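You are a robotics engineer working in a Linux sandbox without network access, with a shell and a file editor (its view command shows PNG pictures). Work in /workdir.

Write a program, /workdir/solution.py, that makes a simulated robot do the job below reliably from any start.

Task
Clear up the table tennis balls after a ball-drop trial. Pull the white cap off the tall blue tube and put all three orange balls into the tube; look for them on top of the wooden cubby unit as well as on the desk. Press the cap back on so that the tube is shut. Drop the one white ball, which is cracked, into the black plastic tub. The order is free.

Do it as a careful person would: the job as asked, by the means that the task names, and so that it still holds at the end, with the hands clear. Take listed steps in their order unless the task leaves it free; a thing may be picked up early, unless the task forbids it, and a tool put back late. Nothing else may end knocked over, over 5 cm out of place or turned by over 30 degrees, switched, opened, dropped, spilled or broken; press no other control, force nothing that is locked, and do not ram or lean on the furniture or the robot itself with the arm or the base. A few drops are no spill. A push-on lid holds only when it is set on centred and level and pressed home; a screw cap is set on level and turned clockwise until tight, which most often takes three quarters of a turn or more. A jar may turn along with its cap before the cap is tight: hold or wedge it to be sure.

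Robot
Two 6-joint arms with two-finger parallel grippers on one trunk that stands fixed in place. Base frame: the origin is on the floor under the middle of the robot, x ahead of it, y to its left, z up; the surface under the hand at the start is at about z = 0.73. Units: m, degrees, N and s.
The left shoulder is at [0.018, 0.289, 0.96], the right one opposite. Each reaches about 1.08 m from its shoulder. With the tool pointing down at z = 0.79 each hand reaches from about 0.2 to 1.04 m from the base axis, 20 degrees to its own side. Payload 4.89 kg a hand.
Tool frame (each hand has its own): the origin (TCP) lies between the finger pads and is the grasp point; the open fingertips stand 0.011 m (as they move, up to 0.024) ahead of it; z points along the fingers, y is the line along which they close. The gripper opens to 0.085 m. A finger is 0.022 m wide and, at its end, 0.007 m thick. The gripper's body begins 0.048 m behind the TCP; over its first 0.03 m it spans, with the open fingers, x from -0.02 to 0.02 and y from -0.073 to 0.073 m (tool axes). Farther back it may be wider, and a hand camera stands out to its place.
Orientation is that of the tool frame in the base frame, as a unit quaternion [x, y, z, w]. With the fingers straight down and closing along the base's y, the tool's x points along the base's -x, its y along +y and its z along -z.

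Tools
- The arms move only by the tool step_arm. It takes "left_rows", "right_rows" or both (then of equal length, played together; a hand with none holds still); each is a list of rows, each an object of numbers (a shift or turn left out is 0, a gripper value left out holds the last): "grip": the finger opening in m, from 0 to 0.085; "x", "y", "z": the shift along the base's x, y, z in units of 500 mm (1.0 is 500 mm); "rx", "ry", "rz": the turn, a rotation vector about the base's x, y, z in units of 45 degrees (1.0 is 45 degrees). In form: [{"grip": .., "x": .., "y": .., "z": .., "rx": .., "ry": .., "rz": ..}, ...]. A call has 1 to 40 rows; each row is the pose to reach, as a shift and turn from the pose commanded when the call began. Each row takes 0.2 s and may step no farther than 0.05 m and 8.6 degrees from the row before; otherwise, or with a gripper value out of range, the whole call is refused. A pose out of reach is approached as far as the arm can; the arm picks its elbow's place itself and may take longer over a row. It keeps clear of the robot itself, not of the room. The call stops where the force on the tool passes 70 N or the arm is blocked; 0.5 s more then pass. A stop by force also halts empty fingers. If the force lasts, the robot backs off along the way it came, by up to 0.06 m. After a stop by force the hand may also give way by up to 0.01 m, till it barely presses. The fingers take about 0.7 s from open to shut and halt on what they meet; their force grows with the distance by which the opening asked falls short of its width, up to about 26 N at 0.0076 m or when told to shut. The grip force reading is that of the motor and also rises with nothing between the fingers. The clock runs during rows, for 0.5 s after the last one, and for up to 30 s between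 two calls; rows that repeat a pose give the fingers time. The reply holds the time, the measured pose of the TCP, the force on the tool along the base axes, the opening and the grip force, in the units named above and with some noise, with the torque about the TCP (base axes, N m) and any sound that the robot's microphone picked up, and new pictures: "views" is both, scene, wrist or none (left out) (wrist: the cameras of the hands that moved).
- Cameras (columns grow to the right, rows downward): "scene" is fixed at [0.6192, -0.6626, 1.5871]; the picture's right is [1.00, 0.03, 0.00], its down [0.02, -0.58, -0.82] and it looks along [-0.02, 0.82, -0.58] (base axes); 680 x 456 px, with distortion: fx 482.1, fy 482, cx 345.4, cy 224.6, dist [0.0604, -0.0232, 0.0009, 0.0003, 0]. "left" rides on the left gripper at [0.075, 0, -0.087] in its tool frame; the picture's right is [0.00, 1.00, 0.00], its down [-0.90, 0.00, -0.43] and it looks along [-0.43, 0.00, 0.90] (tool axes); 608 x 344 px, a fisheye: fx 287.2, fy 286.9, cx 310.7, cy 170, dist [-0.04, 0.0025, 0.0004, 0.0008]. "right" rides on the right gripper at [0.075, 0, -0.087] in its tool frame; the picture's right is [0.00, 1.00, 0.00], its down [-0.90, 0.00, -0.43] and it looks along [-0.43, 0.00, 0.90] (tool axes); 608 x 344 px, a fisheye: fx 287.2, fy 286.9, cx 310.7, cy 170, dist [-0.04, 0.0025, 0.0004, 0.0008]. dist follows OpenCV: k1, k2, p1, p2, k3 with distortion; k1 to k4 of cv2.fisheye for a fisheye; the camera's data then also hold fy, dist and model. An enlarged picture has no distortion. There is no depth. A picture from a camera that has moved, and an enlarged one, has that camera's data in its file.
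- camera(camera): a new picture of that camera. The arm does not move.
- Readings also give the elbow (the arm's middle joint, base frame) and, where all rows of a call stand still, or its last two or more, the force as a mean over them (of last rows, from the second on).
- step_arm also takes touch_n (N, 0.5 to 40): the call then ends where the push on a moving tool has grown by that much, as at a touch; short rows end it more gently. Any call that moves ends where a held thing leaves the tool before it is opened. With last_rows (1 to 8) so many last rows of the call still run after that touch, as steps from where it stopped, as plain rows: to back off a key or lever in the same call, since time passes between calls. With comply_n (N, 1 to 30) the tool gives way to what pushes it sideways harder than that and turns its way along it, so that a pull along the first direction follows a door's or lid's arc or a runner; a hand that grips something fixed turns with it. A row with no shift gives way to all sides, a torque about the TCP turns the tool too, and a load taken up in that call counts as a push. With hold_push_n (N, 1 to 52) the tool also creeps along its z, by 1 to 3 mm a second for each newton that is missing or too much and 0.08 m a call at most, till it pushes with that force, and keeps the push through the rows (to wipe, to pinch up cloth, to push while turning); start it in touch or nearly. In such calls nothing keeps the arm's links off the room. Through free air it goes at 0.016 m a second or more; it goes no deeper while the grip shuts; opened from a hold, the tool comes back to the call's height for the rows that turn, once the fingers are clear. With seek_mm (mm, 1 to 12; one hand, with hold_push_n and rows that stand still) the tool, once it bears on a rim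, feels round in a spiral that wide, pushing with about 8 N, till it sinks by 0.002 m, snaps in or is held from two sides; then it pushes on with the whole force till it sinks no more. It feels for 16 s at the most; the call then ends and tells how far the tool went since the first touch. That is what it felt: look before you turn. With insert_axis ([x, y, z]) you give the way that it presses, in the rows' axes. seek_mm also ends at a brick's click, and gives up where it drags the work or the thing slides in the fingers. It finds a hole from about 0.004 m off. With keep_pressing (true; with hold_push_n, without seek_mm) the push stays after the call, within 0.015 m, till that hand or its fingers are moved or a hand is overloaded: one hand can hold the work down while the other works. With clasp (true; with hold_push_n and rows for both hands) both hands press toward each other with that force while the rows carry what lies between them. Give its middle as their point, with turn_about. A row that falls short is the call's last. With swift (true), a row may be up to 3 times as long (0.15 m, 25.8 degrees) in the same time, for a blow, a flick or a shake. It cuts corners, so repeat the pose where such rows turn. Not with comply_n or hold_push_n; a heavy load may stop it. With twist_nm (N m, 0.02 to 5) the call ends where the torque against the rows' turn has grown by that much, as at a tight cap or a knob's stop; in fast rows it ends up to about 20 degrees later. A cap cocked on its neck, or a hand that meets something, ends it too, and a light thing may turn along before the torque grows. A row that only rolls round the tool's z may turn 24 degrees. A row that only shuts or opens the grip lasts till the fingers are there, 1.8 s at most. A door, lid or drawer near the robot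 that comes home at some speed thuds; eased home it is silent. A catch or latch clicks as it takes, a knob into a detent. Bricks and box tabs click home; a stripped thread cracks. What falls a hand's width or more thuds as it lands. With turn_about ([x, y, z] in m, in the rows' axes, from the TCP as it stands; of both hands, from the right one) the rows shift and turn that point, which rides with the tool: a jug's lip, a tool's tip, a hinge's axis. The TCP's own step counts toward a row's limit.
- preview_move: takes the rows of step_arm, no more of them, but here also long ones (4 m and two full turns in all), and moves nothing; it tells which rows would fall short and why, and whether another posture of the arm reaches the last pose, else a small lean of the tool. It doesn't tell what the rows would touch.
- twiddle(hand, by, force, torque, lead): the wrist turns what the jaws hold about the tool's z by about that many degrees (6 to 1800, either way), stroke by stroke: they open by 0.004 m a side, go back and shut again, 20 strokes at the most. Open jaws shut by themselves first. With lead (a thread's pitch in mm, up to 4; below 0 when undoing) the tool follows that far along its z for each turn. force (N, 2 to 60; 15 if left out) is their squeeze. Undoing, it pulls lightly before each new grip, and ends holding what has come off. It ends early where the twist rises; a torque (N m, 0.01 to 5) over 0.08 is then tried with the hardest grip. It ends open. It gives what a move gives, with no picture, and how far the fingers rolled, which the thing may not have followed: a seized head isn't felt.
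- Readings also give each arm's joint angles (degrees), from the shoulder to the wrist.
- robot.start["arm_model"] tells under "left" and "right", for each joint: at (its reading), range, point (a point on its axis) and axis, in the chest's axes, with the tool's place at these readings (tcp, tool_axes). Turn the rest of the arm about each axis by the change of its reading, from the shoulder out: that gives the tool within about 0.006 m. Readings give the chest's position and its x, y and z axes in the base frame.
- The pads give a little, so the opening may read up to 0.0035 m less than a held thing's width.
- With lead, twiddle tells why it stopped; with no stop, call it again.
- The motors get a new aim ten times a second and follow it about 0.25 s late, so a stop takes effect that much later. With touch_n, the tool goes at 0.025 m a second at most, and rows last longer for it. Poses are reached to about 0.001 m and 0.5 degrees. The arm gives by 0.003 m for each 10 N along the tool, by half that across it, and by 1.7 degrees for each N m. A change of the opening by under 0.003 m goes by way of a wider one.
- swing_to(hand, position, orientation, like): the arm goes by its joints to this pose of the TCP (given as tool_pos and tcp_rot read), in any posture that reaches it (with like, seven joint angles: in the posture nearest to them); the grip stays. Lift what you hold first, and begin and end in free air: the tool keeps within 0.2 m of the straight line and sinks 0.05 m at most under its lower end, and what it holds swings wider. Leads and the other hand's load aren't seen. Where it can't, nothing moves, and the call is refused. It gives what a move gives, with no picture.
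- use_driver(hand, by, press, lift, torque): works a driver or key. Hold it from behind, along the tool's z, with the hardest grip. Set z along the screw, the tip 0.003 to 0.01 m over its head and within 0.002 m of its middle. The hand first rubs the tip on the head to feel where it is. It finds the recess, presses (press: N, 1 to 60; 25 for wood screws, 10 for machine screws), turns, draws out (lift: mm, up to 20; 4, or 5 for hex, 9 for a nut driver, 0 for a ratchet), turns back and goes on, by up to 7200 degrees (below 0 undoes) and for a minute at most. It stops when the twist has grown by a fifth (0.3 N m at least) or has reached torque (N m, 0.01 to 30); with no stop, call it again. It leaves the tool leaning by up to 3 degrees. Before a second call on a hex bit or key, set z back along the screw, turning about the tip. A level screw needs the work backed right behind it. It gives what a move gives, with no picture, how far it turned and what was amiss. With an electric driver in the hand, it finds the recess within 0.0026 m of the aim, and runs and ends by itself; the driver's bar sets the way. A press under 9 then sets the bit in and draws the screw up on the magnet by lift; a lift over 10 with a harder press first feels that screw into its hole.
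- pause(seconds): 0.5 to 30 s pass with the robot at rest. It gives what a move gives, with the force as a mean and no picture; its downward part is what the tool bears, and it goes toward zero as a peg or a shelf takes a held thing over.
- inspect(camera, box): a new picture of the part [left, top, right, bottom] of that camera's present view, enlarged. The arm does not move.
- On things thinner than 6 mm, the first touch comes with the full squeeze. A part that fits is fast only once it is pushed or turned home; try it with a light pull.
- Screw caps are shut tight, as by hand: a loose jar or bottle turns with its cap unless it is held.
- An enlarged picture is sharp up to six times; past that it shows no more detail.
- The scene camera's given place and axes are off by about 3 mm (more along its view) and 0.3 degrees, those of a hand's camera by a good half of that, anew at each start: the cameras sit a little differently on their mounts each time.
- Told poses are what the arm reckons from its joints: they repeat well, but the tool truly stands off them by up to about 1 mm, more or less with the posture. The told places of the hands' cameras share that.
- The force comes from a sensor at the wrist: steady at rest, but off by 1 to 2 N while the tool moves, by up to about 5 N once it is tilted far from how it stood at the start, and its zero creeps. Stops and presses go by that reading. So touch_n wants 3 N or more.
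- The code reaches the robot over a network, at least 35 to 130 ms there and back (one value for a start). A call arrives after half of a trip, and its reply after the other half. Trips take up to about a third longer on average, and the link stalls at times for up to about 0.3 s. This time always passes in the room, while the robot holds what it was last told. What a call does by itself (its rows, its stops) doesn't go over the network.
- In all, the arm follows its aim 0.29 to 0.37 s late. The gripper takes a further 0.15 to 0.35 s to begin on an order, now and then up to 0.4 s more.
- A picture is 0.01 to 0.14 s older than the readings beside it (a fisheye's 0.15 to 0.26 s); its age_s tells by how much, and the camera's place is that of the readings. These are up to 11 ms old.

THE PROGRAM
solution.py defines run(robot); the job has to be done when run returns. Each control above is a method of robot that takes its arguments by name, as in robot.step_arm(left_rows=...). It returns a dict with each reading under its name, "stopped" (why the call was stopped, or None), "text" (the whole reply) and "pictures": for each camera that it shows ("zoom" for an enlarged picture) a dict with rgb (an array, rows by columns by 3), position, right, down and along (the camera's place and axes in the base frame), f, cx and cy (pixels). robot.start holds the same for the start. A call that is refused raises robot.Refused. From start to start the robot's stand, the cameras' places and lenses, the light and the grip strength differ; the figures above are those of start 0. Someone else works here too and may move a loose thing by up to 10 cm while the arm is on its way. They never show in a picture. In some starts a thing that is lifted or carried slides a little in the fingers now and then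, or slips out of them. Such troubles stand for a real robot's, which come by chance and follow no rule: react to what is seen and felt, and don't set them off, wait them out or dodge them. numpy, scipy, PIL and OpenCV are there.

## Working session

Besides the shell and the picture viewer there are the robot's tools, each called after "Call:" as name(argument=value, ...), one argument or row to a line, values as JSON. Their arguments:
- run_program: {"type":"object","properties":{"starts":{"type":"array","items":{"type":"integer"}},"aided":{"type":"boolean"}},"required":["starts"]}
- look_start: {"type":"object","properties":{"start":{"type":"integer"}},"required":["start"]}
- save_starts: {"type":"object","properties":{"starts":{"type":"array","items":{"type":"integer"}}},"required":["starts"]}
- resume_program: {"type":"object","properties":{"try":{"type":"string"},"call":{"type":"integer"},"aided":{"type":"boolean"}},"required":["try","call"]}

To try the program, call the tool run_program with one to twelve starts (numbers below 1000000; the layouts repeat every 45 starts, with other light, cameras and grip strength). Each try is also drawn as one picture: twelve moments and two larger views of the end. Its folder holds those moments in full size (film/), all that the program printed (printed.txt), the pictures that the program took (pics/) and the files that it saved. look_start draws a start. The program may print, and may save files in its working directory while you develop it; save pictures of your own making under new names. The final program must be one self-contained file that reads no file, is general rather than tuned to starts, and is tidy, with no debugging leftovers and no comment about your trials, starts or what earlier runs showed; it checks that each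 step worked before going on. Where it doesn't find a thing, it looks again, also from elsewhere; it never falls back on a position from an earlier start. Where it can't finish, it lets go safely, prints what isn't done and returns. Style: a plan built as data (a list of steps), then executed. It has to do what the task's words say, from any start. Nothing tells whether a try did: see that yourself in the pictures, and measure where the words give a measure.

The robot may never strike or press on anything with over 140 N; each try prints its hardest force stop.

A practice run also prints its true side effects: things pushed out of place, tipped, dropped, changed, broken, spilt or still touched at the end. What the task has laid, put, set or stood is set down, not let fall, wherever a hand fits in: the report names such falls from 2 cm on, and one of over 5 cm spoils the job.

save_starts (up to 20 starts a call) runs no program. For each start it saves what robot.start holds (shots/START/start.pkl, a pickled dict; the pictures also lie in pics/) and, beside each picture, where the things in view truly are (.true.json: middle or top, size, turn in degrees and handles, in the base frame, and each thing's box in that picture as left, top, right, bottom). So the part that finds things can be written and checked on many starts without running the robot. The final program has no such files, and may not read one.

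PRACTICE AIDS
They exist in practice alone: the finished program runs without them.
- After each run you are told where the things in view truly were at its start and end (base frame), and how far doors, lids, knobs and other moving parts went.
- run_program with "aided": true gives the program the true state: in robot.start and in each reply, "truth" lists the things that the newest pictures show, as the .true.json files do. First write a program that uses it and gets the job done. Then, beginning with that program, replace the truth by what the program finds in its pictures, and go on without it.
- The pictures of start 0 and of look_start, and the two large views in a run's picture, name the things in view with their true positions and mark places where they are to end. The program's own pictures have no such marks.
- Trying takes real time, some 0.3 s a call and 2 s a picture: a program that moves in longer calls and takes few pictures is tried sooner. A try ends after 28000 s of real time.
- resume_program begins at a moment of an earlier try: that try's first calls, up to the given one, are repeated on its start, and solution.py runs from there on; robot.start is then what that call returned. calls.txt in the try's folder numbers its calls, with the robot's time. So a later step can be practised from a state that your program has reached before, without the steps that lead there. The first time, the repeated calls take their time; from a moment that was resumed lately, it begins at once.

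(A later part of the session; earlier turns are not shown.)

```bash
cd /workdir && ls -la . src dev && cat src/a_head.py && cat src/b1_view.py
```

```text
.:
total 48
drwxr-xr-x  8 agent agent  4096 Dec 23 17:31 .
drwxr-xr-x 22 root  root   4096 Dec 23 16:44 ..
drwxr-xr-x  2 agent agent  4096 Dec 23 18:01 dev
drwxr-xr-x  2 agent agent  4096 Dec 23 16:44 pics
drwxr-xr-x 14 agent agent  4096 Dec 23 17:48 runs
drwxr-xr-x 32 agent agent  4096 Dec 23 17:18 shots
-rw-r--r--  1 agent agent 13162 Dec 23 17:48 solution.py
drwxr-xr-x  2 agent agent  4096 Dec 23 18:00 src
drwxr-xr-x  3 agent agent  4096 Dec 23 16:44 start0

dev:
total 8568
drwxr-xr-x 2 agent agent    4096 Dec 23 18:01 .
drwxr-xr-x 8 agent agent    4096 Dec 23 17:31 ..
-rw-r--r-- 1 agent agent    1483 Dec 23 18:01 common.py
-rw-r--r-- 1 agent agent     776 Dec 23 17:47 dist.py
-rw-r--r-- 1 agent agent    1601 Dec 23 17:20 e1.py
-rw-r--r-- 1 agent agent    6119 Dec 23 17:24 e2.py
-rw-r--r-- 1 agent agent    5732 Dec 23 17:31 e3.py
-rw-r--r-- 1 agent agent    1334 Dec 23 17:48 e4.py
-rw-r--r-- 1 agent agent    1950 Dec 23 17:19 kin.py
-rw-r--r-- 1 agent agent    2076 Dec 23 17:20 lib.py
-rw-r--r-- 1 agent agent    2258 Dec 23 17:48 log.py
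-rw-r--r-- 1 agent agent 2902849 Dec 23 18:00 m1.png
-rw-r--r-- 1 agent agent 3870582 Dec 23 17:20 m2.png
-rw-r--r-- 1 agent agent 1916625 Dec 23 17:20 m3.png
-rw-r--r-- 1 agent agent    1449 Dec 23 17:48 model.py
-rw-r--r-- 1 agent agent     546 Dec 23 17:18 mont.py
-rw-r--r-- 1 agent agent     786 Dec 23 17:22 mr.py
-rw-r--r-- 1 agent agent    1385 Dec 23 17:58 t1.py
-rw-r--r-- 1 agent agent    1276 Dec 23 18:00 t2.py
-rw-r--r-- 1 agent agent    1659 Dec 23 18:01 t3.py
-rw-r--r-- 1 agent agent     614 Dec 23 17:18 tab.py

src:
total 36
drwxr-xr-x 2 agent agent  4096 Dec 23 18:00 .
drwxr-xr-x 8 agent agent  4096 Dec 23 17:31 ..
-rw-r--r-- 1 agent agent  1418 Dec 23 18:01 a_head.py
-rw-r--r-- 1 agent agent 13716 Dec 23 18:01 b1_view.py
-rw-r--r-- 1 agent agent  6787 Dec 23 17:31 c_arm.py
"""Clear up the table tennis balls.

The left hand drops the cracked white ball into the tub. The right hand then holds
the tube from the side while the left pulls the cap off, stands it on the desk,
fetches the three orange balls and presses the cap back on. Every place is measured
in the pictures, and measured again from close by just before it is used.
"""
from dataclasses import dataclass, field

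import cv2
import numpy as np
from scipy import ndimage
from scipy.optimize import least_squares
from scipy.spatial.transform import Rotation

# Sizes of the things, in metres.
DESK_Z = 0.73
BALL_R = 0.020
TUBE_R, TUBE_H = 0.0245, 0.135
CAP_R, CAP_H = 0.028, 0.022
CAP_SEAT = 0.127                    # lower edge of the shut cap over the tube's foot
TRAY_SIZE = (0.150, 0.200, 0.032)
TUB_SIZE = (0.136, 0.204, 0.136)

CAMERA_MOUNT = (0.075, 0.0, -0.087)  # a hand's camera in its tool frame, nominally
UP = np.array([0.0, 0.0, 1.0])


class Trouble(Exception):
    """A step cannot be finished."""


def unit(v):
    return v / np.linalg.norm(v, axis=-1, keepdims=True)


def gap(a, b):
    """Level distance between two points."""
    return float(np.hypot(a[0] - b[0], a[1] - b[1]))


def level(degrees):
    """Level unit vector with this heading."""
    return np.array([np.cos(np.radians(degrees)), np.sin(np.radians(degrees)), 0.0])


def at_height(point, z):
    return np.array([point[0], point[1], z])


# ---------------------------------------------------------------------------
# Pictures, and fitting outlines to them
# ---------------------------------------------------------------------------

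def finger_reach(opening):
    """How far the fingertips stand ahead of the TCP at this opening."""
    return float(np.interp(opening, [0.0, 0.02, 0.04, 0.06, 0.085],
                           [0.024, 0.0238, 0.0225, 0.019, 0.011]))


def box_corners(xs, ys, zs):
    return np.array([(x, y, z) for x in xs for y in ys for z in zs], float)


class View:
    """A picture with its camera.

    For a hand's camera, `hand` is the tool's (position, rotation, opening) and `mount` the
    camera's place in the tool frame.
    """

    def __init__(self, picture, hand=None, mount=CAMERA_MOUNT):
        self.rgb = picture["rgb"].astype(np.float32)
        self.origin = np.array(picture["position"], float)
        self.axes = np.array([picture["right"], picture["down"], picture["along"]], float)
        self.focal = np.array([picture["f"], picture.get("fy", picture["f"])])
        self.middle = np.array([picture["cx"], picture["cy"]])
        self.dist = np.array(picture.get("dist", np.zeros(5)), float)
        self.fisheye = picture.get("model") == "fisheye"
        self.hand = hand
        self.clear = np.zeros(self.rgb.shape[:2], np.uint8)     # pixels that show the room
        self.clear[2:-2, 2:-2] = 1
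        if self.fisheye:
            rows, columns = np.indices(self.clear.shape)
            self.clear[np.hypot(columns - self.middle[0], rows - self.middle[1])
                       > 1.02 * self.focal[0]] = 0
        if hand is not None:
            self.origin = hand[0] + hand[1].apply(mount)
            self._hide_fingers(*hand)
        self._maps = {}

    def _hide_fingers(self, pos, rot, opening):
        half, tip = opening / 2, finger_reach(opening)
        for side in (-1, 1):
            pad = box_corners((-0.012, 0.012), side * (half + np.array([0, 0.009])), (tip - 0.04, tip))
            back = box_corners((-0.009, 0.009), side * (half + np.array([0, 0.017])),
                               (tip - 0.04, tip - 0.004))
            links = np.vstack([
                box_corners((-0.015, 0.015), side * (half + np.array([-0.002, 0.031])), (tip - 0.036,)),
                box_corners((-0.02, 0.02), side * np.array([0.014, 0.052 + half / 2]), (-0.06,))])
            for part in (pad, back, links):
                hull = cv2.convexHull(self.project(pos + rot.apply(part)).round().astype(np.int32))
                cv2.fillConvexPoly(self.clear, hull, 0)
        self.clear[-14:] = 0

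    def project(self, points):
        """Pixels of points; those behind the camera land far outside the picture."""
        x, y, z = np.moveaxis((np.asarray(points) - self.origin) @ self.axes.T, -1, 0)
        k = self.dist
        if self.fisheye:
            off = np.maximum(np.hypot(x, y), 1e-9)
            angle = np.arctan2(off, z)
            a2 = np.minimum(angle, 1.5) ** 2
            scale = angle * (1 + a2 * (k[0] + a2 * (k[1] + a2 * (k[2] + a2 * k[3])))) / off
            u, v = x * scale, y * scale
        else:
            x, y = x / np.maximum(z, 1e-3), y / np.maximum(z, 1e-3)
            r2 = np.minimum(x * x + y * y, 1.2)
            scale = 1 + r2 * (k[0] + r2 * (k[1] + r2 * k[4]))
            u = x * scale + 2 * k[2] * x * y + k[3] * (r2 + 2 * x * x)
            v = y * scale + 2 * k[3] * x * y + k[2] * (r2 + 2 * y * y)
        return np.stack([u, v], -1) * self.focal + self.middle

    def rays(self, pixels):
        """Unit directions of pixels, in the base frame."""
        matrix = np.array([[self.focal[0], 0, self.middle[0]], [0, self.focal[1], self.middle[1]],
                           [0, 0, 1]])
        undistort = cv2.fisheye.undistortPoints if self.fisheye else cv2.undistortPoints
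        flat = undistort(np.array(pixels, float).reshape(-1, 1, 2), matrix, self.dist)[:, 0]
        return unit(np.c_[flat, np.ones(len(flat))]) @ self.axes

    @staticmethod
    def sample(image, pixels):
        """Interpolated values of an image at any array of pixels."""
        flat = np.clip(pixels, -9, 9999).reshape(-1, 2).astype(np.float32)
        grid = np.zeros((-(-len(flat) // 1024), 1024, 2), np.float32)
        grid.reshape(-1, 2)[:len(flat)] = flat
        values = cv2.remap(image, grid, None, cv2.INTER_LINEAR)
        return values.reshape(-1, *image.shape[2:])[:len(flat)].reshape(
            pixels.shape[:-1] + image.shape[2:])

    def shows(self, pixels):
        return self.sample(self.clear, pixels) > 0

    def map(self, name):
        """A feature of each pixel; the one-channel ones are high on the thing they name."""
        if name not in self._maps:
            soft = cv2.GaussianBlur(self.rgb, (0, 0), 0.8)
            r, g, b = cv2.split(soft)
            light = (r + g + b) / 3
            self._maps.update({
                "colour": soft / 255,
                "tone": np.log(soft + 20),
                "light": np.log(light + 20),
                "dark": -np.log(light + 20),
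                "dim": -light / 255,
                "orange": (r - np.maximum(g, b)) / (r + g + 30) + 0.5 * (r - b) / (r + b + 30),
                "blue": (b - r) / (r + b + 30),
            })
        return self._maps[name]

    def slopes(self, name, blur):
        """Gradient of a one-channel feature, per pixel."""
        if (name, blur) not in self._maps:
            soft = cv2.GaussianBlur(self.map(name), (0, 0), blur)
            self._maps[name, blur] = np.dstack(np.gradient(soft)[::-1])
        return self._maps[name, blur]

    def trace(self, outline):
        """Pixels and outward normals along an outline of short pieces (..., piece, end, xyz).

        A piece runs so that the thing lies on its right in the picture.
        """
        ends = self.project(outline)
        step = ends[..., 1, :] - ends[..., 0, :]
        step /= np.maximum(np.linalg.norm(step, axis=-1, keepdims=True), 1e-9)
        return ends.mean(-2), np.stack([step[..., 1], -step[..., 0]], -1)

    def match(self, outline, name, blur, floor, signed=False):
        """How well edges run along each outline (up to 1); `floor` is the faintest that counts."""
        pixels, normals = self.trace(outline)
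        slope = self.sample(self.slopes(name, blur), pixels)
        across, total = -(slope * normals).sum(-1), (slope * slope).sum(-1)
        if signed:
            votes = across * np.abs(across) / (total + floor ** 2)
        else:
            votes = (2 * across ** 2 - total) / (total + floor ** 2)
        shown = self.shows(pixels)
        return (votes * shown).sum(-1) / np.maximum(shown.sum(-1), 0.6 * shown.shape[-1])

    def edges(self, outline, name, reach, floor):
        """The clearest edge within `reach` pixels of each piece: its pixel, normal and worth."""
        pixels, normals = self.trace(outline)
        offsets = np.arange(-reach - 1, reach + 1.01, 0.5)
        lines = pixels[:, None] + offsets[:, None] * normals[:, None]
        profile = self.sample(self.map(name), lines)
        drop = profile[:, :-2] - profile[:, 2:]
        drop = np.linalg.norm(drop, axis=-1) / np.sqrt(3) if drop.ndim == 3 else drop
        shown = self.shows(lines)
        drop = drop * shown[:, 1:-1]
        peaks = (drop[:, 1:-1] > drop[:, :-2]) & (drop[:, 1:-1] >= drop[:, 2:])
        nearness = 1 - 0.5 * (offsets[2:-2] / reach) ** 2
        best = np.argmax(np.sqrt(np.maximum(drop[:, 1:-1], 0)) * peaks * nearness, axis=1) + 1
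        row = np.arange(len(best))
        before, top, after = (drop[row, best + i] for i in (-1, 0, 1))
        shift = np.clip(0.5 * (before - after) / np.minimum(before - 2 * top + after, -1e-9), -1, 1)
        found = pixels + (offsets[best + 1] + 0.5 * shift)[:, None] * normals
        visible = self.shows(pixels)
        worth = np.clip(top / floor - 0.5, 0, 1) * peaks[row, best - 1] * visible
        return found, normals, worth, visible


def fit(views, outline, guess, passes, free=None, slack=0.02):
    """Fit `outline(pose, eye)` to the edges in some views.

    Each pass is (feature, reach in pixels, faintest edge); `free` lists the parts of the pose
    that may change, and `slack` how far they may before that costs as much as a pixel.
    Returns the pose and the share of the visible outline that lies on an edge.
    """
    start, pose = np.array(guess, float), np.array(guess, float)
    free = list(range(len(pose))) if free is None else list(free)
    slack = np.broadcast_to(slack, pose.shape)[free]
    for name, reach, floor in passes:
        anchor = pose.copy()
        found = [view.edges(outline(pose, view.origin), name, reach, floor) for view in views]
        worth = np.concatenate([edge[2] for edge in found])

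        def misses(trial):
            return np.concatenate([
                ((view.project(outline(trial, view.origin)).mean(-2) - edge[0]) * edge[1]).sum(-1)
                for view, edge in zip(views, found)])

        miss = misses(anchor)
        jacobian = np.stack([(misses(anchor + 1e-4 * np.eye(len(pose))[i]) - miss) / 1e-4
                             for i in free], axis=1)
        step = np.zeros(len(free))
        for scale in np.geomspace(reach, max(0.7, reach / 5), 8):
            weight = worth / (1 + ((miss + jacobian @ step) / scale) ** 2) ** 2
            step = np.linalg.solve((jacobian.T * weight) @ jacobian + np.diag(slack ** -2.0),
                                   -(jacobian.T * weight) @ miss - (anchor - start)[free] / slack ** 2)
        pose[free] += step
    visible = np.concatenate([edge[3] for edge in found])
    on_edge = worth * (np.abs(miss + jacobian @ step) < 1.3)
    return pose, float(on_edge.sum() / max(visible.sum(), 0.5 * len(visible)))


def pieces(points):
    """A chain of points (..., point, xyz) as an outline."""
    return np.stack([points[..., :-1, :], points[..., 1:, :]], -2)


def arc(centre, radius, first, last, count):
    """Level arc; from a larger angle to a smaller one it outlines a disc seen from above."""
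    angles = np.linspace(first, last, count + 1, axis=-1)
    ring = np.stack([np.cos(angles), np.sin(angles), 0 * angles], -1)
    return pieces(centre[..., None, :] + radius * ring / np.cos((last - first) / count / 2).mean())


def ball_outline(centre, eye, count=40):
    sight = centre - eye
    distance = np.linalg.norm(sight, axis=-1, keepdims=True)
    sight = sight / distance
    a = unit(np.cross(sight, [0.03, 1.0, 0.0]))
    b = np.cross(sight, a)
    angles = np.linspace(0, 2 * np.pi, count + 1)[:, None]
    radius = BALL_R * np.sqrt(np.maximum(1 - (BALL_R / distance) ** 2, 0.01)) / np.cos(np.pi / count)
    middle = centre - sight * BALL_R ** 2 / distance
    return pieces(middle[..., None, :] + radius[..., None]
                  * (np.cos(angles) * a[..., None, :] + np.sin(angles) * b[..., None, :]))


def facing(centre, radius, eye):
    """Angle toward the eye round an upright cylinder, and from there to its flanks."""
    toward = eye[:2] - centre[..., :2]
    return (np.arctan2(toward[..., 1], toward[..., 0]),
            np.arccos(np.minimum(radius / np.maximum(np.linalg.norm(toward, axis=-1), 1e-6), 0.99)))


def flanks(foot, radius, heights, eye, count):
    """The two sides of an upright cylinder between two heights over its foot."""
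    toward, spread = facing(foot, radius, eye)
    sides = []
    for angle, (low, high) in ((toward - spread, heights), (toward + spread, heights[::-1])):
        base = foot + radius * np.stack([np.cos(angle), np.sin(angle), 0 * angle], -1)
        sides.append(pieces(base[..., None, :] + np.linspace(low, high, count + 1)[:, None] * UP))
    return np.concatenate(sides, -3)


def near_arc(centre, radius, eye, count):
    """The side of a level circle that faces an eye above it."""
    toward, spread = facing(centre, radius, eye)
    return arc(centre, radius, toward + 0.9 * spread, toward - 0.9 * spread, count)


def disc_outline(centre, radius, count):
    turn = np.zeros(centre.shape[:-1])
    return arc(centre, radius, turn + 2 * np.pi, turn, count)


def cap_outline(top, eye):
    """A cap seen from above: its face and the near side of its lower edge."""
    return np.concatenate([disc_outline(top, CAP_R, 48),
                           near_arc(top - CAP_H * UP, CAP_R, eye, 14)], -3)


def rim_outline(pose, size, corner, count=12):
    """Straight sides of a level rim with round corners; a pose is (x, y, z, turn in radians)."""
    x, y = size[0] / 2, size[1] / 2
    sides = [((-x, corner - y), (-x, y - corner)), ((corner - x, y), (x - corner, y)),
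             ((x, y - corner), (x, corner - y)), ((x - corner, -y), (corner - x, -y))]
    flat = np.concatenate([pieces(np.linspace(a, b, count + 1)) for a, b in sides])
    cos, sin = (f(pose[..., 3])[..., None, None] for f in (np.cos, np.sin))
    return pose[..., None, None, :3] + np.stack(
        [flat[..., 0] * cos - flat[..., 1] * sin, flat[..., 0] * sin + flat[..., 1] * cos,
         0 * flat[..., 0] * cos], -1)


def level_grid(xs, ys, z, step):
    x, y = np.meshgrid(np.arange(xs[0], xs[1], step), np.arange(ys[0], ys[1], step), indexing="ij")
    return np.stack([x, y, np.full_like(x, z)], -1)


def grid_around(point, radius, step):
    return level_grid((point[0] - radius, point[0] + radius),
                      (point[1] - radius, point[1] + radius), point[2], step)


def best_places(grid, score, least, count, apart=7):
    """The places of the highest separate peaks of a score."""
    peaks = np.argwhere((score == ndimage.maximum_filter(score, apart)) & (score > least))
    return [grid[tuple(i)] for i in sorted(peaks, key=lambda i: -score[tuple(i)])[:count]]
```

```bash
cd /workdir && cat src/c_arm.py && cat dev/e3.py && cat dev/log.py dev/common.py
```

```text
# ---------------------------------------------------------------------------
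# Arms
# ---------------------------------------------------------------------------

def attitude(heading, tilt=0.0, camera_over=False):
    """The tool leaning from straight down toward a heading, its fingers closing level."""
    return (Rotation.from_euler("ZY", [heading, -tilt], degrees=True)
            * Rotation.from_quat([0, 1, 0, 0])
            * Rotation.from_euler("z", 180 * camera_over, degrees=True))


class Arm:
    """One arm: its readings, its kinematics and its moves."""

    JOINTS = [0, 1, 3, 4, 5, 6]
    UPRIGHT = (20, 30, 0, 80, 110, 90, 0)       # posture for working from above
    SIDEWAYS = (0, 30, 0, 140, 80, -50, 0)      # posture with the hand level, camera on top

    def __init__(self, robot, hand, readings):
        self.robot, self.hand, self.readings = robot, hand, readings
        self.model = robot.start["arm_model"][hand]
        self.chest = np.array(robot.start["chest position"])
        self.limits = np.array(self.model["range"], float)
        self.base = self.chest + self.model["point"][0]

    @property
    def pos(self):
        return np.array(self.readings[self.hand + "_tool_pos"])

    @property
    def rot(self):
        return Rotation.from_quat(self.readings[self.hand + "_tcp_rot"])

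    @property
    def joints(self):
        return np.array(self.readings[self.hand + "_joint angles"], float)

    @property
    def opening(self):
        return self.readings[self.hand + "_opening"]

    @property
    def force(self):
        return np.array(self.readings[self.hand + "_contact_force"])

    def bearing(self, point):
        """Heading of a point as seen from this arm's base."""
        return float(np.degrees(np.arctan2(point[1] - self.base[1], point[0] - self.base[0])))

    def forward(self, joints):
        """Tool position and rotation matrix, and each joint's point and axis."""
        turn, shift, points, axes = np.eye(3), self.chest, [], []
        for i in self.JOINTS:
            point, axis = np.array(self.model["point"][i]), unit(np.array(self.model["axis"][i]))
            points.append(turn @ point + shift)
            axes.append(turn @ axis)
            own = cv2.Rodrigues(axis * np.radians(joints[i] - self.model["at"][i]))[0]
            shift, turn = shift + turn @ (point - own @ point), turn @ own
        return (turn @ self.model["tcp"] + shift, turn @ np.array(self.model["tool_axes"]).T,
                np.array(points), np.array(axes))

    def solve(self, pos, rot, posture=UPRIGHT, margin=8.0):
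        """Joint angles near a posture that reach a pose with room to spare, or None."""
        joints, goal = np.array(posture, float), rot.as_matrix()
        spin = goal.T @ self.forward(joints)[1]
        joints[6] += np.degrees(np.arctan2(spin[1, 0], spin[0, 0])) * -np.sign(
            np.dot(self.model["axis"][6], self.model["tool_axes"][2]))
        for _ in range(40):
            now, turn, points, axes = self.forward(joints)
            error = np.r_[pos - now, 0.3 * Rotation.from_matrix(goal @ turn.T).as_rotvec()]
            if np.linalg.norm(error) < 3e-4:
                joints[6] = (joints[6] + 180) % 360 - 180
                room = np.minimum(joints - self.limits[:, 0], self.limits[:, 1] - joints)
                return joints if room[self.JOINTS].min() >= margin else None
            jacobian = np.hstack([np.cross(axes, now - points), 0.3 * axes]).T
            step = np.degrees(np.linalg.solve(jacobian.T @ jacobian + 1e-4 * np.eye(6),
                                              jacobian.T @ error))
            joints[self.JOINTS] += step * min(1.0, 20 / np.abs(step).max())
        return None

    def call(self, control, **arguments):
        reply = getattr(self.robot, control)(**arguments)
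        self.readings.update({k: v for k, v in reply.items() if k != "pictures"})
        return reply

    def play(self, rows, **options):
        return self.call("step_arm", **{self.hand + "_rows": rows}, **options)

    def _leg(self, start, end, stride):
        """Poses along a straight leg; a large turn goes the way that the joints allow."""
        (p0, r0), (p1, r1) = start, end
        turn = (r1 * r0.inv()).as_rotvec()
        stops = [r0, r1]
        if np.linalg.norm(turn) > np.radians(20):
            q0, q1 = self.solve(p0, r0, margin=-5), self.solve(p1, r1, margin=0)
            if q0 is not None and q1 is not None and self.joints[5] > 0:
                stops[1:1] = [Rotation.from_matrix(self.forward(q0 + (q1 - q0) * s)[1])
                              for s in (0.25, 0.5, 0.75)]
        turns = [(b * a.inv()).as_rotvec() for a, b in zip(stops, stops[1:])]
        widest = np.degrees(max(np.linalg.norm(t) for t in turns)) * len(turns)
        count = max(1, int(np.ceil(max(np.linalg.norm(p1 - p0) / stride, widest / 8))))
        poses = []
        for share in np.arange(1, count + 1) / count:
            i = min(int(share * len(turns)), len(turns) - 1)
            poses.append((p0 + (p1 - p0) * share,
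                          Rotation.from_rotvec(turns[i] * (share * len(turns) - i)) * stops[i]))
        return poses

    def follow(self, waypoints, grip=None, stride=0.04, **options):
        """Go through (position, rotation) waypoints. Returns why it stopped, or None."""
        poses, last = [], (self.pos, self.rot)
        for pos, rot in waypoints:
            end = (np.array(pos, float), last[1] if rot is None else rot)
            poses += self._leg(last, end, stride)
            last = end
        origin = (self.pos, self.rot)
        while poses:
            rows = []
            for pos, rot in poses[:40]:
                turn = (rot * origin[1].inv()).as_rotvec(degrees=True)
                if np.linalg.norm(turn) > 170:
                    break
                values = np.r_[(pos - origin[0]) / 0.5, turn / 45]
                rows.append(dict(zip(("x", "y", "z", "rx", "ry", "rz"), map(float, values))))
                if grip is not None:
                    rows[-1]["grip"] = float(grip)
            stopped = self.play(rows, **options)["stopped"]
            if stopped:
                return stopped
            origin, poses = poses[len(rows) - 1], poses[len(rows):]
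        return None

    def move(self, pos, rot=None, **options):
        return self.follow([(pos, rot)], **options)

    def grip(self, opening):
        self.play([{"grip": float(opening)}])

    def swing(self, pos, rot, posture):
        joints = self.solve(pos, rot, posture, margin=2)
        like = posture if joints is None else joints
        self.call("swing_to", hand=self.hand, position=[float(v) for v in pos],
                  orientation=[float(v) for v in rot.as_quat()], like=[float(v) for v in like])


def run(robot):
    robot=Logged(robot); rd=dict(robot.start); L=Arm(robot,'left',rd); Rr=Arm(robot,'right',rd)
    A=lambda *a: np.array(a,float)
    def look(c,tag): robot.tag=tag; robot.camera(camera=c)
    def pos(name,near=None):
        c=[np.array(t['centre']) for t in robot.truth if t['name']==name]
        return c[0] if near is None else min(c,key=lambda p:np.linalg.norm(p-near))
    def tru(name): return [t for t in robot.truth if t['name']==name]
    def best_heading(ball):
        tr=tru('ball tray'); others=[np.array(t['centre']) for t in robot.truth if t['name'] in('table tennis ball','cracked ball') and np.linalg.norm(np.array(t['centre'])-ball)>0.01]
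        best=None
        for h in range(-110,71,5):
            P=ball+attitude(h).apply([[x,y,0] for x in(-.011,.011) for y in(-.039,.039)]); c=0.012
            if tr:
                Q=Rotation.from_euler('z',-tr[0]['yaw'],degrees=True).apply(P-tr[0]['centre'])
                c=min(c,np.abs(np.min(A(.072,.097)-np.abs(Q[:,:2]),axis=1)).min() if gap(ball,tr[0]['centre'])>.13 else np.min(A(.072,.097)-np.abs(Q[:,:2])))
            for o in others: c=min(c,np.linalg.norm(P-o,axis=1).min()-0.02)
            c-=abs(h+25)*2e-5
            if best is None or c>best[0]: best=(c,h)
        print('heading',best); return best[1]
    def pick(name,ball):
        high=ball[2]>0.9
        for attempt in range(4):
            if high:
                rot=None
                for tilt in (35,45,55,65):
                    for off in (25,35,15,45):
                        r=attitude(L.bearing(ball)+off,tilt,True); q=L.solve(ball,r)
                        if q is not None and q[3]>25 and rot is None: rot=r; print('tilt',tilt,off,q)
                if rot is None: print('unreachable'); return False
                ax=rot.apply(UP)
                if attempt==0: L.follow([(at_height(L.pos,1.12),None),(ball-0.25*ax,rot)],grip=0.06); look('left','c250')
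            else: rot=attitude(-25); ax=-UP
            L.move(ball-0.16*ax,rot,grip=0.052); look('left','b160'); ball=pos(name,ball)
            if not high: rot=attitude(best_heading(ball))
            L.move(ball-0.06*ax,rot); look('left','b60'); b2=pos(name,ball)
            if gap(b2,ball)>0.004: ball=b2; continue
            L.move(ball-0.04*ax,rot)
            if L.move(ball-0.010*ax,rot,stride=0.005,touch_n=4): L.move(ball-0.06*ax); continue
            L.grip(0.032); look('left','bheld')
            L.move(L.pos+0.05*UP,stride=0.02); look('left','bup')
            if L.opening>0.036: return True
            ball=pos(name,ball)
    tube=pos('ball tube'); tub=pos('plastic tub'); white=pos('cracked ball')
    balls=sorted([np.array(t['centre']) for t in tru('table tennis ball')],key=lambda p:p[0])
    L.move([0.60,0.15,1.28],attitude(0,15)); look('left','survey'); look('scene','survey')
    pick('cracked ball',white)
    L.follow([(at_height(L.pos,1.0),None),([tub[0]-0.15,tub[1]-0.03,1.12],attitude(0,15)),([tub[0]-0.0,tub[1],1.12],attitude(0,15))]); look('left','overtub'); tub=pos('plastic tub')
    L.move([tub[0]+0.01,tub[1],1.06],attitude(0,0))
    L.move([tub[0]+0.01,tub[1],0.968],stride=0.01,touch_n=4); look('left','intub'); L.grip(0.05)
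    L.follow([([tub[0]+0.01,tub[1],1.06],None),([tub[0],tub[1],1.12],attitude(0,15))]); look('left','outtub')
    L.move([0.58,0.1,1.12],attitude(-20),grip=0.085); look('left','back'); tube=pos('ball tube')
    hd=Rr.bearing(tube)+8; u=level(hd); g=at_height(tube,0.815); fr=attitude(hd,90,True)
    Rr.swing(g-0.10*u+0.17*UP,fr,Arm.SIDEWAYS); look('right','high'); g[:2]=pos('ball tube')[:2]
    for k in range(3):
        Rr.move(g-0.07*u,fr); look('right','pre'); t2=pos('ball tube')
        if gap(t2,g)<0.003: break
        Rr.move(Rr.pos-0.03*u+0.1*UP); g[:2]=t2[:2]; Rr.move(g-0.09*u+0.1*UP)
    Rr.move(g,fr,stride=0.01); look('right','around'); Rr.grip(0.040); look('right','held'); tube=pos('ball tube')
    lf=attitude(hd-90)
    L.move(at_height(tube,0.95),lf); look('left','overcap')
    L.move(at_height(tube,0.88),lf,stride=0.015)
    L.grip(0.047); look('left','capheld'); look('right','capheld')
    L.move(at_height(tube,0.897),lf,stride=0.004); look('right','pulled'); look('left','pulled')
    park=A(tube[0]-0.08,tube[1]+0.17,0)
    L.follow([(park+0.90*UP,lf),(park+0.775*UP,lf)]); look('left','carry')
    L.move(park+0.745*UP,lf,stride=0.003,touch_n=4); look('left','setdown'); zc=L.pos[2]
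    L.grip(0.085); L.move(park+0.82*UP,lf); look('left','parked'); L.move(park+0.92*UP,lf)
    for ball in balls:
        pick('table tennis ball',ball)
        if L.pos[2]>1: L.follow([([0.68,0.05,1.12],None),(at_height(tube,1.0),lf),(at_height(tube,0.93),lf)])
        else: L.follow([(at_height(L.pos,0.92),None),(at_height(tube,0.92),lf)])
        look('left','overtube')
        L.move(at_height(tube,0.891),lf,stride=0.008); look('right','attube')
        L.grip(0.05)
        L.follow([(at_height(tube,0.93),lf),(at_height(tube,0.93)+0.075*level(hd-90),lf)]); look('left','peek')
    L.move(park+0.92*UP,lf,grip=0.085); look('left','tocap'); cap=pos('ball tube cap')
    L.move(cap+0.07*UP,lf); look('left','tocap2'); cap=pos('ball tube cap')
    L.move(cap+0.04*UP,lf)
    L.move(at_height(cap,zc),lf,stride=0.005,touch_n=5)
    L.grip(0.047); look('left','capheld2')
    L.follow([(at_height(cap,0.90),lf),(at_height(tube,0.90),lf)]); L.move(at_height(tube,0.895),lf); look('left','capover'); look('right','capover')
    L.move(at_height(tube,0.875),lf,stride=0.002,touch_n=5); look('right','captouch')
    L.play([{}]*8,hold_push_n=20); look('right','pressed')
    L.grip(0.085); L.move(at_height(tube,0.98),lf); look('right','shut')
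    Rr.grip(0.085); Rr.move(g-0.09*u,fr,stride=0.02); look('right','end')
import pickle as _pk, time as _time
np.set_printoptions(precision=4,suppress=True,linewidth=200)
_log=open('log.txt','w')
def dev(*a):
    print(*a,file=_log,flush=True)
class Logged:
    """dev wrapper: saves pictures with truth and prints calls"""
    def __init__(s,r):
        s.r=r; s.start=r.start; s.Refused=r.Refused; s.n=0; s.truth=r.start.get('truth'); s.tag=''; s.state={k:v for k,v in r.start.items() if k!='pictures'}; s.prev={}
    def __getattr__(s,name):
        def call(**kw):
            rep=getattr(s.r,name)(**kw); s.n+=1
            s.state.update({k:v for k,v in rep.items() if k!='pictures'})
            if rep.get('truth'):
                s.truth=rep['truth']
            if rep.get('pictures'):
                d=dict(s.state); d['pictures']=rep['pictures']; d.pop('arm_model',None)
                _pk.dump(d,open('rep_%03d_%s_%s.pkl'%(s.n,s.tag,'+'.join(rep['pictures'])),'wb'))
                if rep.get('truth'):
                    k={}; out=[]
                    for t in rep['truth']:
                        nm={'table tennis ball':'O','cracked ball':'W','ball tube':'tube','ball tube cap':'cap','plastic tub':'tub','ball tray':'tray'}.get(t['name'])
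                        if not nm: continue
                        k[nm]=k.get(nm,0)+1; key=nm+(str(k[nm]) if nm=='O' else ''); v=(tuple(t['centre']),t['tilt'] if nm in('cap','tube','tub') else 0)
                        if s.prev.get(key)!=v: out.append('%s=%s%s'%(key,list(v[0]),' tilt %d'%v[1] if v[1] else '')); s.prev[key]=v
                    if out: dev('   #%d truth'%s.n,' '.join(out))
            if 'clock' in rep and name!='camera':
                h=kw.get('hand') or ('left' if 'left_rows' in kw else 'right' if 'right_rows' in kw else 'left')
                extra='|'.join(x for x in rep['text'].split('\n') if x and not x.startswith(('left_','right_','chest','clock','left joints','right joints','stopped')))
                dev('   #%d %s %s %s t%.0f p%s F%s o%.4f g%.0f q6 %.0f %s %s'%(s.n,s.tag,name[:4],h[0],rep['clock'],rep[h+'_tool_pos'],rep[h+'_contact_force'],rep[h+'_opening'],rep[h+'_gripper_force'],rep[h+'_joint angles'][6],('STOP '+rep['stopped'][:110]) if rep['stopped'] else '',extra[:250]))
            return rep
        return call
import pickle,glob,sys,os,time
for _f in sorted(glob.glob('/workdir/src/[abc]*.py')): exec(compile(open(_f).read(),_f,'exec'))
np.set_printoptions(precision=2,suppress=True,linewidth=200)
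def load(f): return pickle.load(open(f,'rb'))
def mkview(d,cam,err=CAMERA_MOUNT):
    hand=None if cam=='scene' else (np.array(d[cam+'_tool_pos']),Rotation.from_quat(d[cam+'_tcp_rot']),d[cam+'_opening'])
    return View(d['pictures'][cam],hand,err)
def tru(d,name): return [np.array(t['centre']) for t in d['truth'] if t['name']==name]
def draw(v,outlines,mask=False,Z=1):
    im=v.rgb[:,:,::-1].astype(np.uint8).copy()
    if mask: im[v.clear==0]=im[v.clear==0]//2+np.array([0,60,0],np.uint8)
    im=cv2.resize(im,None,fx=Z,fy=Z,interpolation=cv2.INTER_CUBIC)
    for o in outlines:
        p,n=v.trace(o)
        for a,b in zip(p,n):
            a=(a+.5)*Z-.5
            if np.abs(a).max()<5000: cv2.line(im,tuple(a.round().astype(int)),tuple((a+3*b).round().astype(int)),(0,255,0),1); cv2.circle(im,tuple(a.round().astype(int)),1,(255,0,255),-1)
    return im
def mont(ims,f='/workdir/dev/m1.png',cols=3):
    h=max(i.shape[0] for i in ims); w=max(i.shape[1] for i in ims)
    ims=[np.pad(i,((0,h-i.shape[0]),(0,w-i.shape[1]),(0,0))) for i in ims]
    while len(ims)%cols: ims.append(ims[0]*0)
    cv2.imwrite(f,np.vstack([np.hstack(ims[i:i+cols]) for i in range(0,len(ims),cols)]))
RUNS=sorted(glob.glob('/workdir/runs/00[56]_start*'))
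def start_of(run): return int(run.split('start')[-1])
```

```bash
cd /workdir && cat dev/t3.py dev/mr.py dev/t1.py dev/t2.py; nproc; free -g; ls runs runs/006_start2 | head -120; cat runs/006_start2/log.txt | cut -c1-220 | head -120
```

```text
exec(open('/workdir/dev/common.py').read())
def model(h,C):
    xt,zt,yi,yo,xf=C; out=[]
    for side in(-1,1):
        L=[((.011,h+yo,.002),(.011,h+yo,.007),4),((xt,h+.0055,.0095),(xt,h+.0015,.0095),5),((.006,h+yi,zt),(-.006,h+yi,zt),7),((xf,h+yi,.004),(xf,h+yi,-.018),8)]
        for a,b,n in L:
            p=np.linspace(a,b,n+1)*[1,side,1]; out.append(pieces(p if side<0 else p[::-1]))
    return np.concatenate(out)
def calib(d,cam,C):
    v=mkview(d,cam); v.clear[:]=1; pos,rot,w=v.hand; M=model(w/2,C)
    f=lambda e,eye: pos+(M-e)@rot.as_matrix().T
    e,q=fit([v],f,np.zeros(3),[('dark',9,.03),('dark',5,.03),('dim',2.5,.015),('dim',2,.015)],slack=0.004)
    fo,n,wt,_=v.edges(f(e,0),'dim',2,.015); res=((v.project(f(e,0)).mean(-2)-fo)*n).sum(-1); res[wt<.5]=np.nan
    return e,q,res,v,f(e,0)
if __name__=='__main__':
    C=(.0105,.011,0,.007,-.011)
    E=[];Rs=[];Q=[]
    for s in range(30):
        d=load(f'shots/{s}/start.pkl')
        for cam in('left','right'):
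            e,q,res,v,o=calib(d,cam,C); E.append(e*1000); Rs.append(res); Q.append(q)
    E=np.array(E); print('mean',E.mean(0),'sd',E.std(0),'q',np.min(Q),np.mean(Q)); print(np.nanmedian(Rs,0))
    for r in RUNS:
        d=load(f'shots/{start_of(r)}/start.pkl'); out=[calib(d,'left',C)[0]*1000]
        for t in('survey','back','overcap','tocap','tocap2'):
            out.append(calib(load(glob.glob(r+f'/rep_*_{t}_left.pkl')[0]),'left',C)[0]*1000)
        print(r[-7:],np.mean(out,0),np.std(out,0))
    print([ (mkview(load(g),'left').hand[1].inv().apply(load(g)['pictures']['left']['along'])*1000).round(1).tolist() for g in sorted(glob.glob(RUNS[1]+'/rep_*left.pkl'))[::7]])
import pickle, sys, cv2, glob, os, numpy as np
out=sys.argv[1]; ims=[]
cols=int(os.environ.get('C',3)); sc=float(os.environ.get('S',1))
for f in sys.argv[2:]:
    if f.endswith('.pkl'):
        d=pickle.load(open(f,'rb')); L=[p['rgb'][:,:,::-1].copy() for p in d['pictures'].values()]
    else: L=[cv2.imread(f)]
    for im in L:
        im=cv2.resize(im,None,fx=sc,fy=sc,interpolation=cv2.INTER_AREA if sc<1 else cv2.INTER_CUBIC)
        cv2.putText(im,os.path.basename(f)[:-4],(5,20),0,0.5,(0,255,255),1); ims.append(im)
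h=max(i.shape[0] for i in ims); w=max(i.shape[1] for i in ims)
ims=[np.pad(i,((0,h-i.shape[0]),(0,w-i.shape[1]),(0,0))) for i in ims]
while len(ims)%cols: ims.append(ims[0]*0)
cv2.imwrite(out,np.vstack([np.hstack(ims[i:i+cols]) for i in range(0,len(ims),cols)]))
import pickle,cv2,numpy as np
from scipy.spatial.transform import Rotation as R
def proj(p,P):
    A=np.array([p['right'],p['down'],p['along']]); q=(P-p['position'])@A.T
    r=np.hypot(q[:,0],q[:,1]); th=np.arctan2(r,q[:,2]); k=p['dist']
    s=th*(1+k[0]*th**2+k[1]*th**4+k[2]*th**6+k[3]*th**8)/r
    return np.c_[p['f']*q[:,0]*s+p['cx'],p['fy']*q[:,1]*s+p['cy']]
out=[]
for s,h in [(5,'left'),(6,'left'),(2,'left'),(7,'left')]:
    d=pickle.load(open(f'shots/{s}/start.pkl','rb')); p=d['pictures'][h]; print(s,p['f'],p['cx'],p['cy'],p['rgb'].shape,d[h+'_opening'],R.from_quat(d[h+'_tcp_rot']).inv().apply(p['position']-d[h+'_tool_pos']))
    Z=6; im=cv2.resize(p['rgb'][:,:,::-1],None,fx=Z,fy=Z,interpolation=cv2.INTER_CUBIC); im=(255*(im/255.)**0.6).astype(np.uint8)
    for sg in(-1,1):
        w=d[h+'_opening']/2
        P=np.array([[.011,sg*w,-.026],[.011,sg*w,.011],[-.011,sg*w,.011],[-.011,sg*w,-.026],[.011,sg*w,-.026],[.011,sg*(w+.007),-.026],[.011,sg*(w+.007),.011],[.011,sg*w,.011]])
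        P=np.vstack([np.linspace(a,b,10) for a,b in zip(P,P[1:])])
        uv=proj(p,R.from_quat(d[h+'_tcp_rot']).apply(P)+d[h+'_tool_pos'])
        cv2.polylines(im,[((uv+.5)*Z-.5).round().astype(np.int32)],False,(0,255,0),1)
    out.append(np.hstack([im[195*Z:300*Z,150*Z:230*Z],im[195*Z:300*Z,390*Z:470*Z]]))
cv2.imwrite('dev/m1.png',np.vstack([np.hstack(out[:2]),np.hstack(out[2:])]))
exec(open('/workdir/dev/common.py').read())
r=RUNS[2]; ims=[]
fs=sorted(glob.glob(r+'/rep_*.pkl')); print([os.path.basename(f)[4:-4] for f in fs])
for f in RUNS[:4]:
    print([ (1000*mkview(load(g),'left').hand[1].inv().apply(load(g)['pictures']['left']['position']-np.array(load(g)['left_tool_pos']))).round(1).tolist() for g in sorted(glob.glob(f+'/rep_*left.pkl'))[::9]])
def get(tag,i=0):
    f=[f for f in fs if '_'+tag+'.pkl' in f][i]; d=load(f); return d,mkview(d,tag.split('_')[1])
for tag,i in [('survey_left',0),('b160_left',0),('bheld_left',1),('pre_right',0),('capover_right',0),('tocap2_left',0),('peek_left',0),('peek_left',1),('peek_left',2)]:
    d,v=get(tag,i); O=[]
    if 'peek' not in tag:
      for b in tru(d,'table tennis ball')[:1 if 'right' in tag else 3]+tru(d,'cracked ball'): O.append(ball_outline(b,v.origin,20))
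      for t in tru(d,'ball tube'): O+= [flanks(t-0.0675*UP,TUBE_R,(0.005,0.12),v.origin,10),near_arc(t-0.0675*UP,TUBE_R,v.origin,8)]
      for t in tru(d,'ball tube cap'): O+= [cap_outline(t+0.011*UP,v.origin)]
      for t in tru(d,'ball tray'): O+= [rim_outline(np.r_[t+0.016*UP,0],TRAY_SIZE,0.015)]
      for t in tru(d,'plastic tub'): O+= [rim_outline(np.r_[t+0.068*UP,0],TUB_SIZE,0.025)]
    ims.append(draw(v,O,True))
mont(ims)
2
               total        used        free      shared  buff/cache   available
Mem:               3           0           3           0           0           3
Swap:              0           0           0
runs:
003_start0
004_start1
005_start3
006_start10
006_start2
006_start4
006_start5
006_start6
006_start7
006_start8
006_start9
007_start2

runs/006_start2:
calls.txt
film
film.png
pics
printed.txt
rep_002_survey_left.pkl
rep_003_survey_scene.pkl
rep_005_b160_left.pkl
rep_007_b60_left.pkl
rep_011_bheld_left.pkl
rep_013_bup_left.pkl
rep_015_overtub_left.pkl
rep_018_intub_left.pkl
rep_021_outtub_left.pkl
rep_023_back_left.pkl
rep_025_high_right.pkl
rep_027_pre_right.pkl
rep_029_around_right.pkl
rep_031_held_right.pkl
rep_033_overcap_left.pkl
rep_036_capheld_left.pkl
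rep_037_capheld_right.pkl
rep_039_pulled_right.pkl
rep_040_pulled_left.pkl
rep_042_carry_left.pkl
rep_044_setdown_left.pkl
rep_047_parked_left.pkl
rep_050_b160_left.pkl
rep_052_b60_left.pkl
rep_056_bheld_left.pkl
rep_058_bup_left.pkl
rep_060_overtube_left.pkl
rep_062_attube_right.pkl
rep_065_peek_left.pkl
rep_067_b160_left.pkl
rep_069_b60_left.pkl
rep_073_bheld_left.pkl
rep_075_bup_left.pkl
rep_077_overtube_left.pkl
rep_079_attube_right.pkl
rep_082_peek_left.pkl
rep_084_c250_left.pkl
rep_086_b160_left.pkl
rep_088_b60_left.pkl
rep_092_bheld_left.pkl
rep_094_bup_left.pkl
rep_096_overtube_left.pkl
rep_098_attube_right.pkl
rep_101_peek_left.pkl
rep_103_tocap_left.pkl
rep_105_tocap2_left.pkl
rep_109_capheld2_left.pkl
rep_112_capover_left.pkl
rep_113_capover_right.pkl
rep_115_captouch_right.pkl
rep_117_pressed_right.pkl
rep_120_shut_right.pkl
rep_123_end_right.pkl
solution.pycat: runs/006_start2/log.txt: No such file or directory
```

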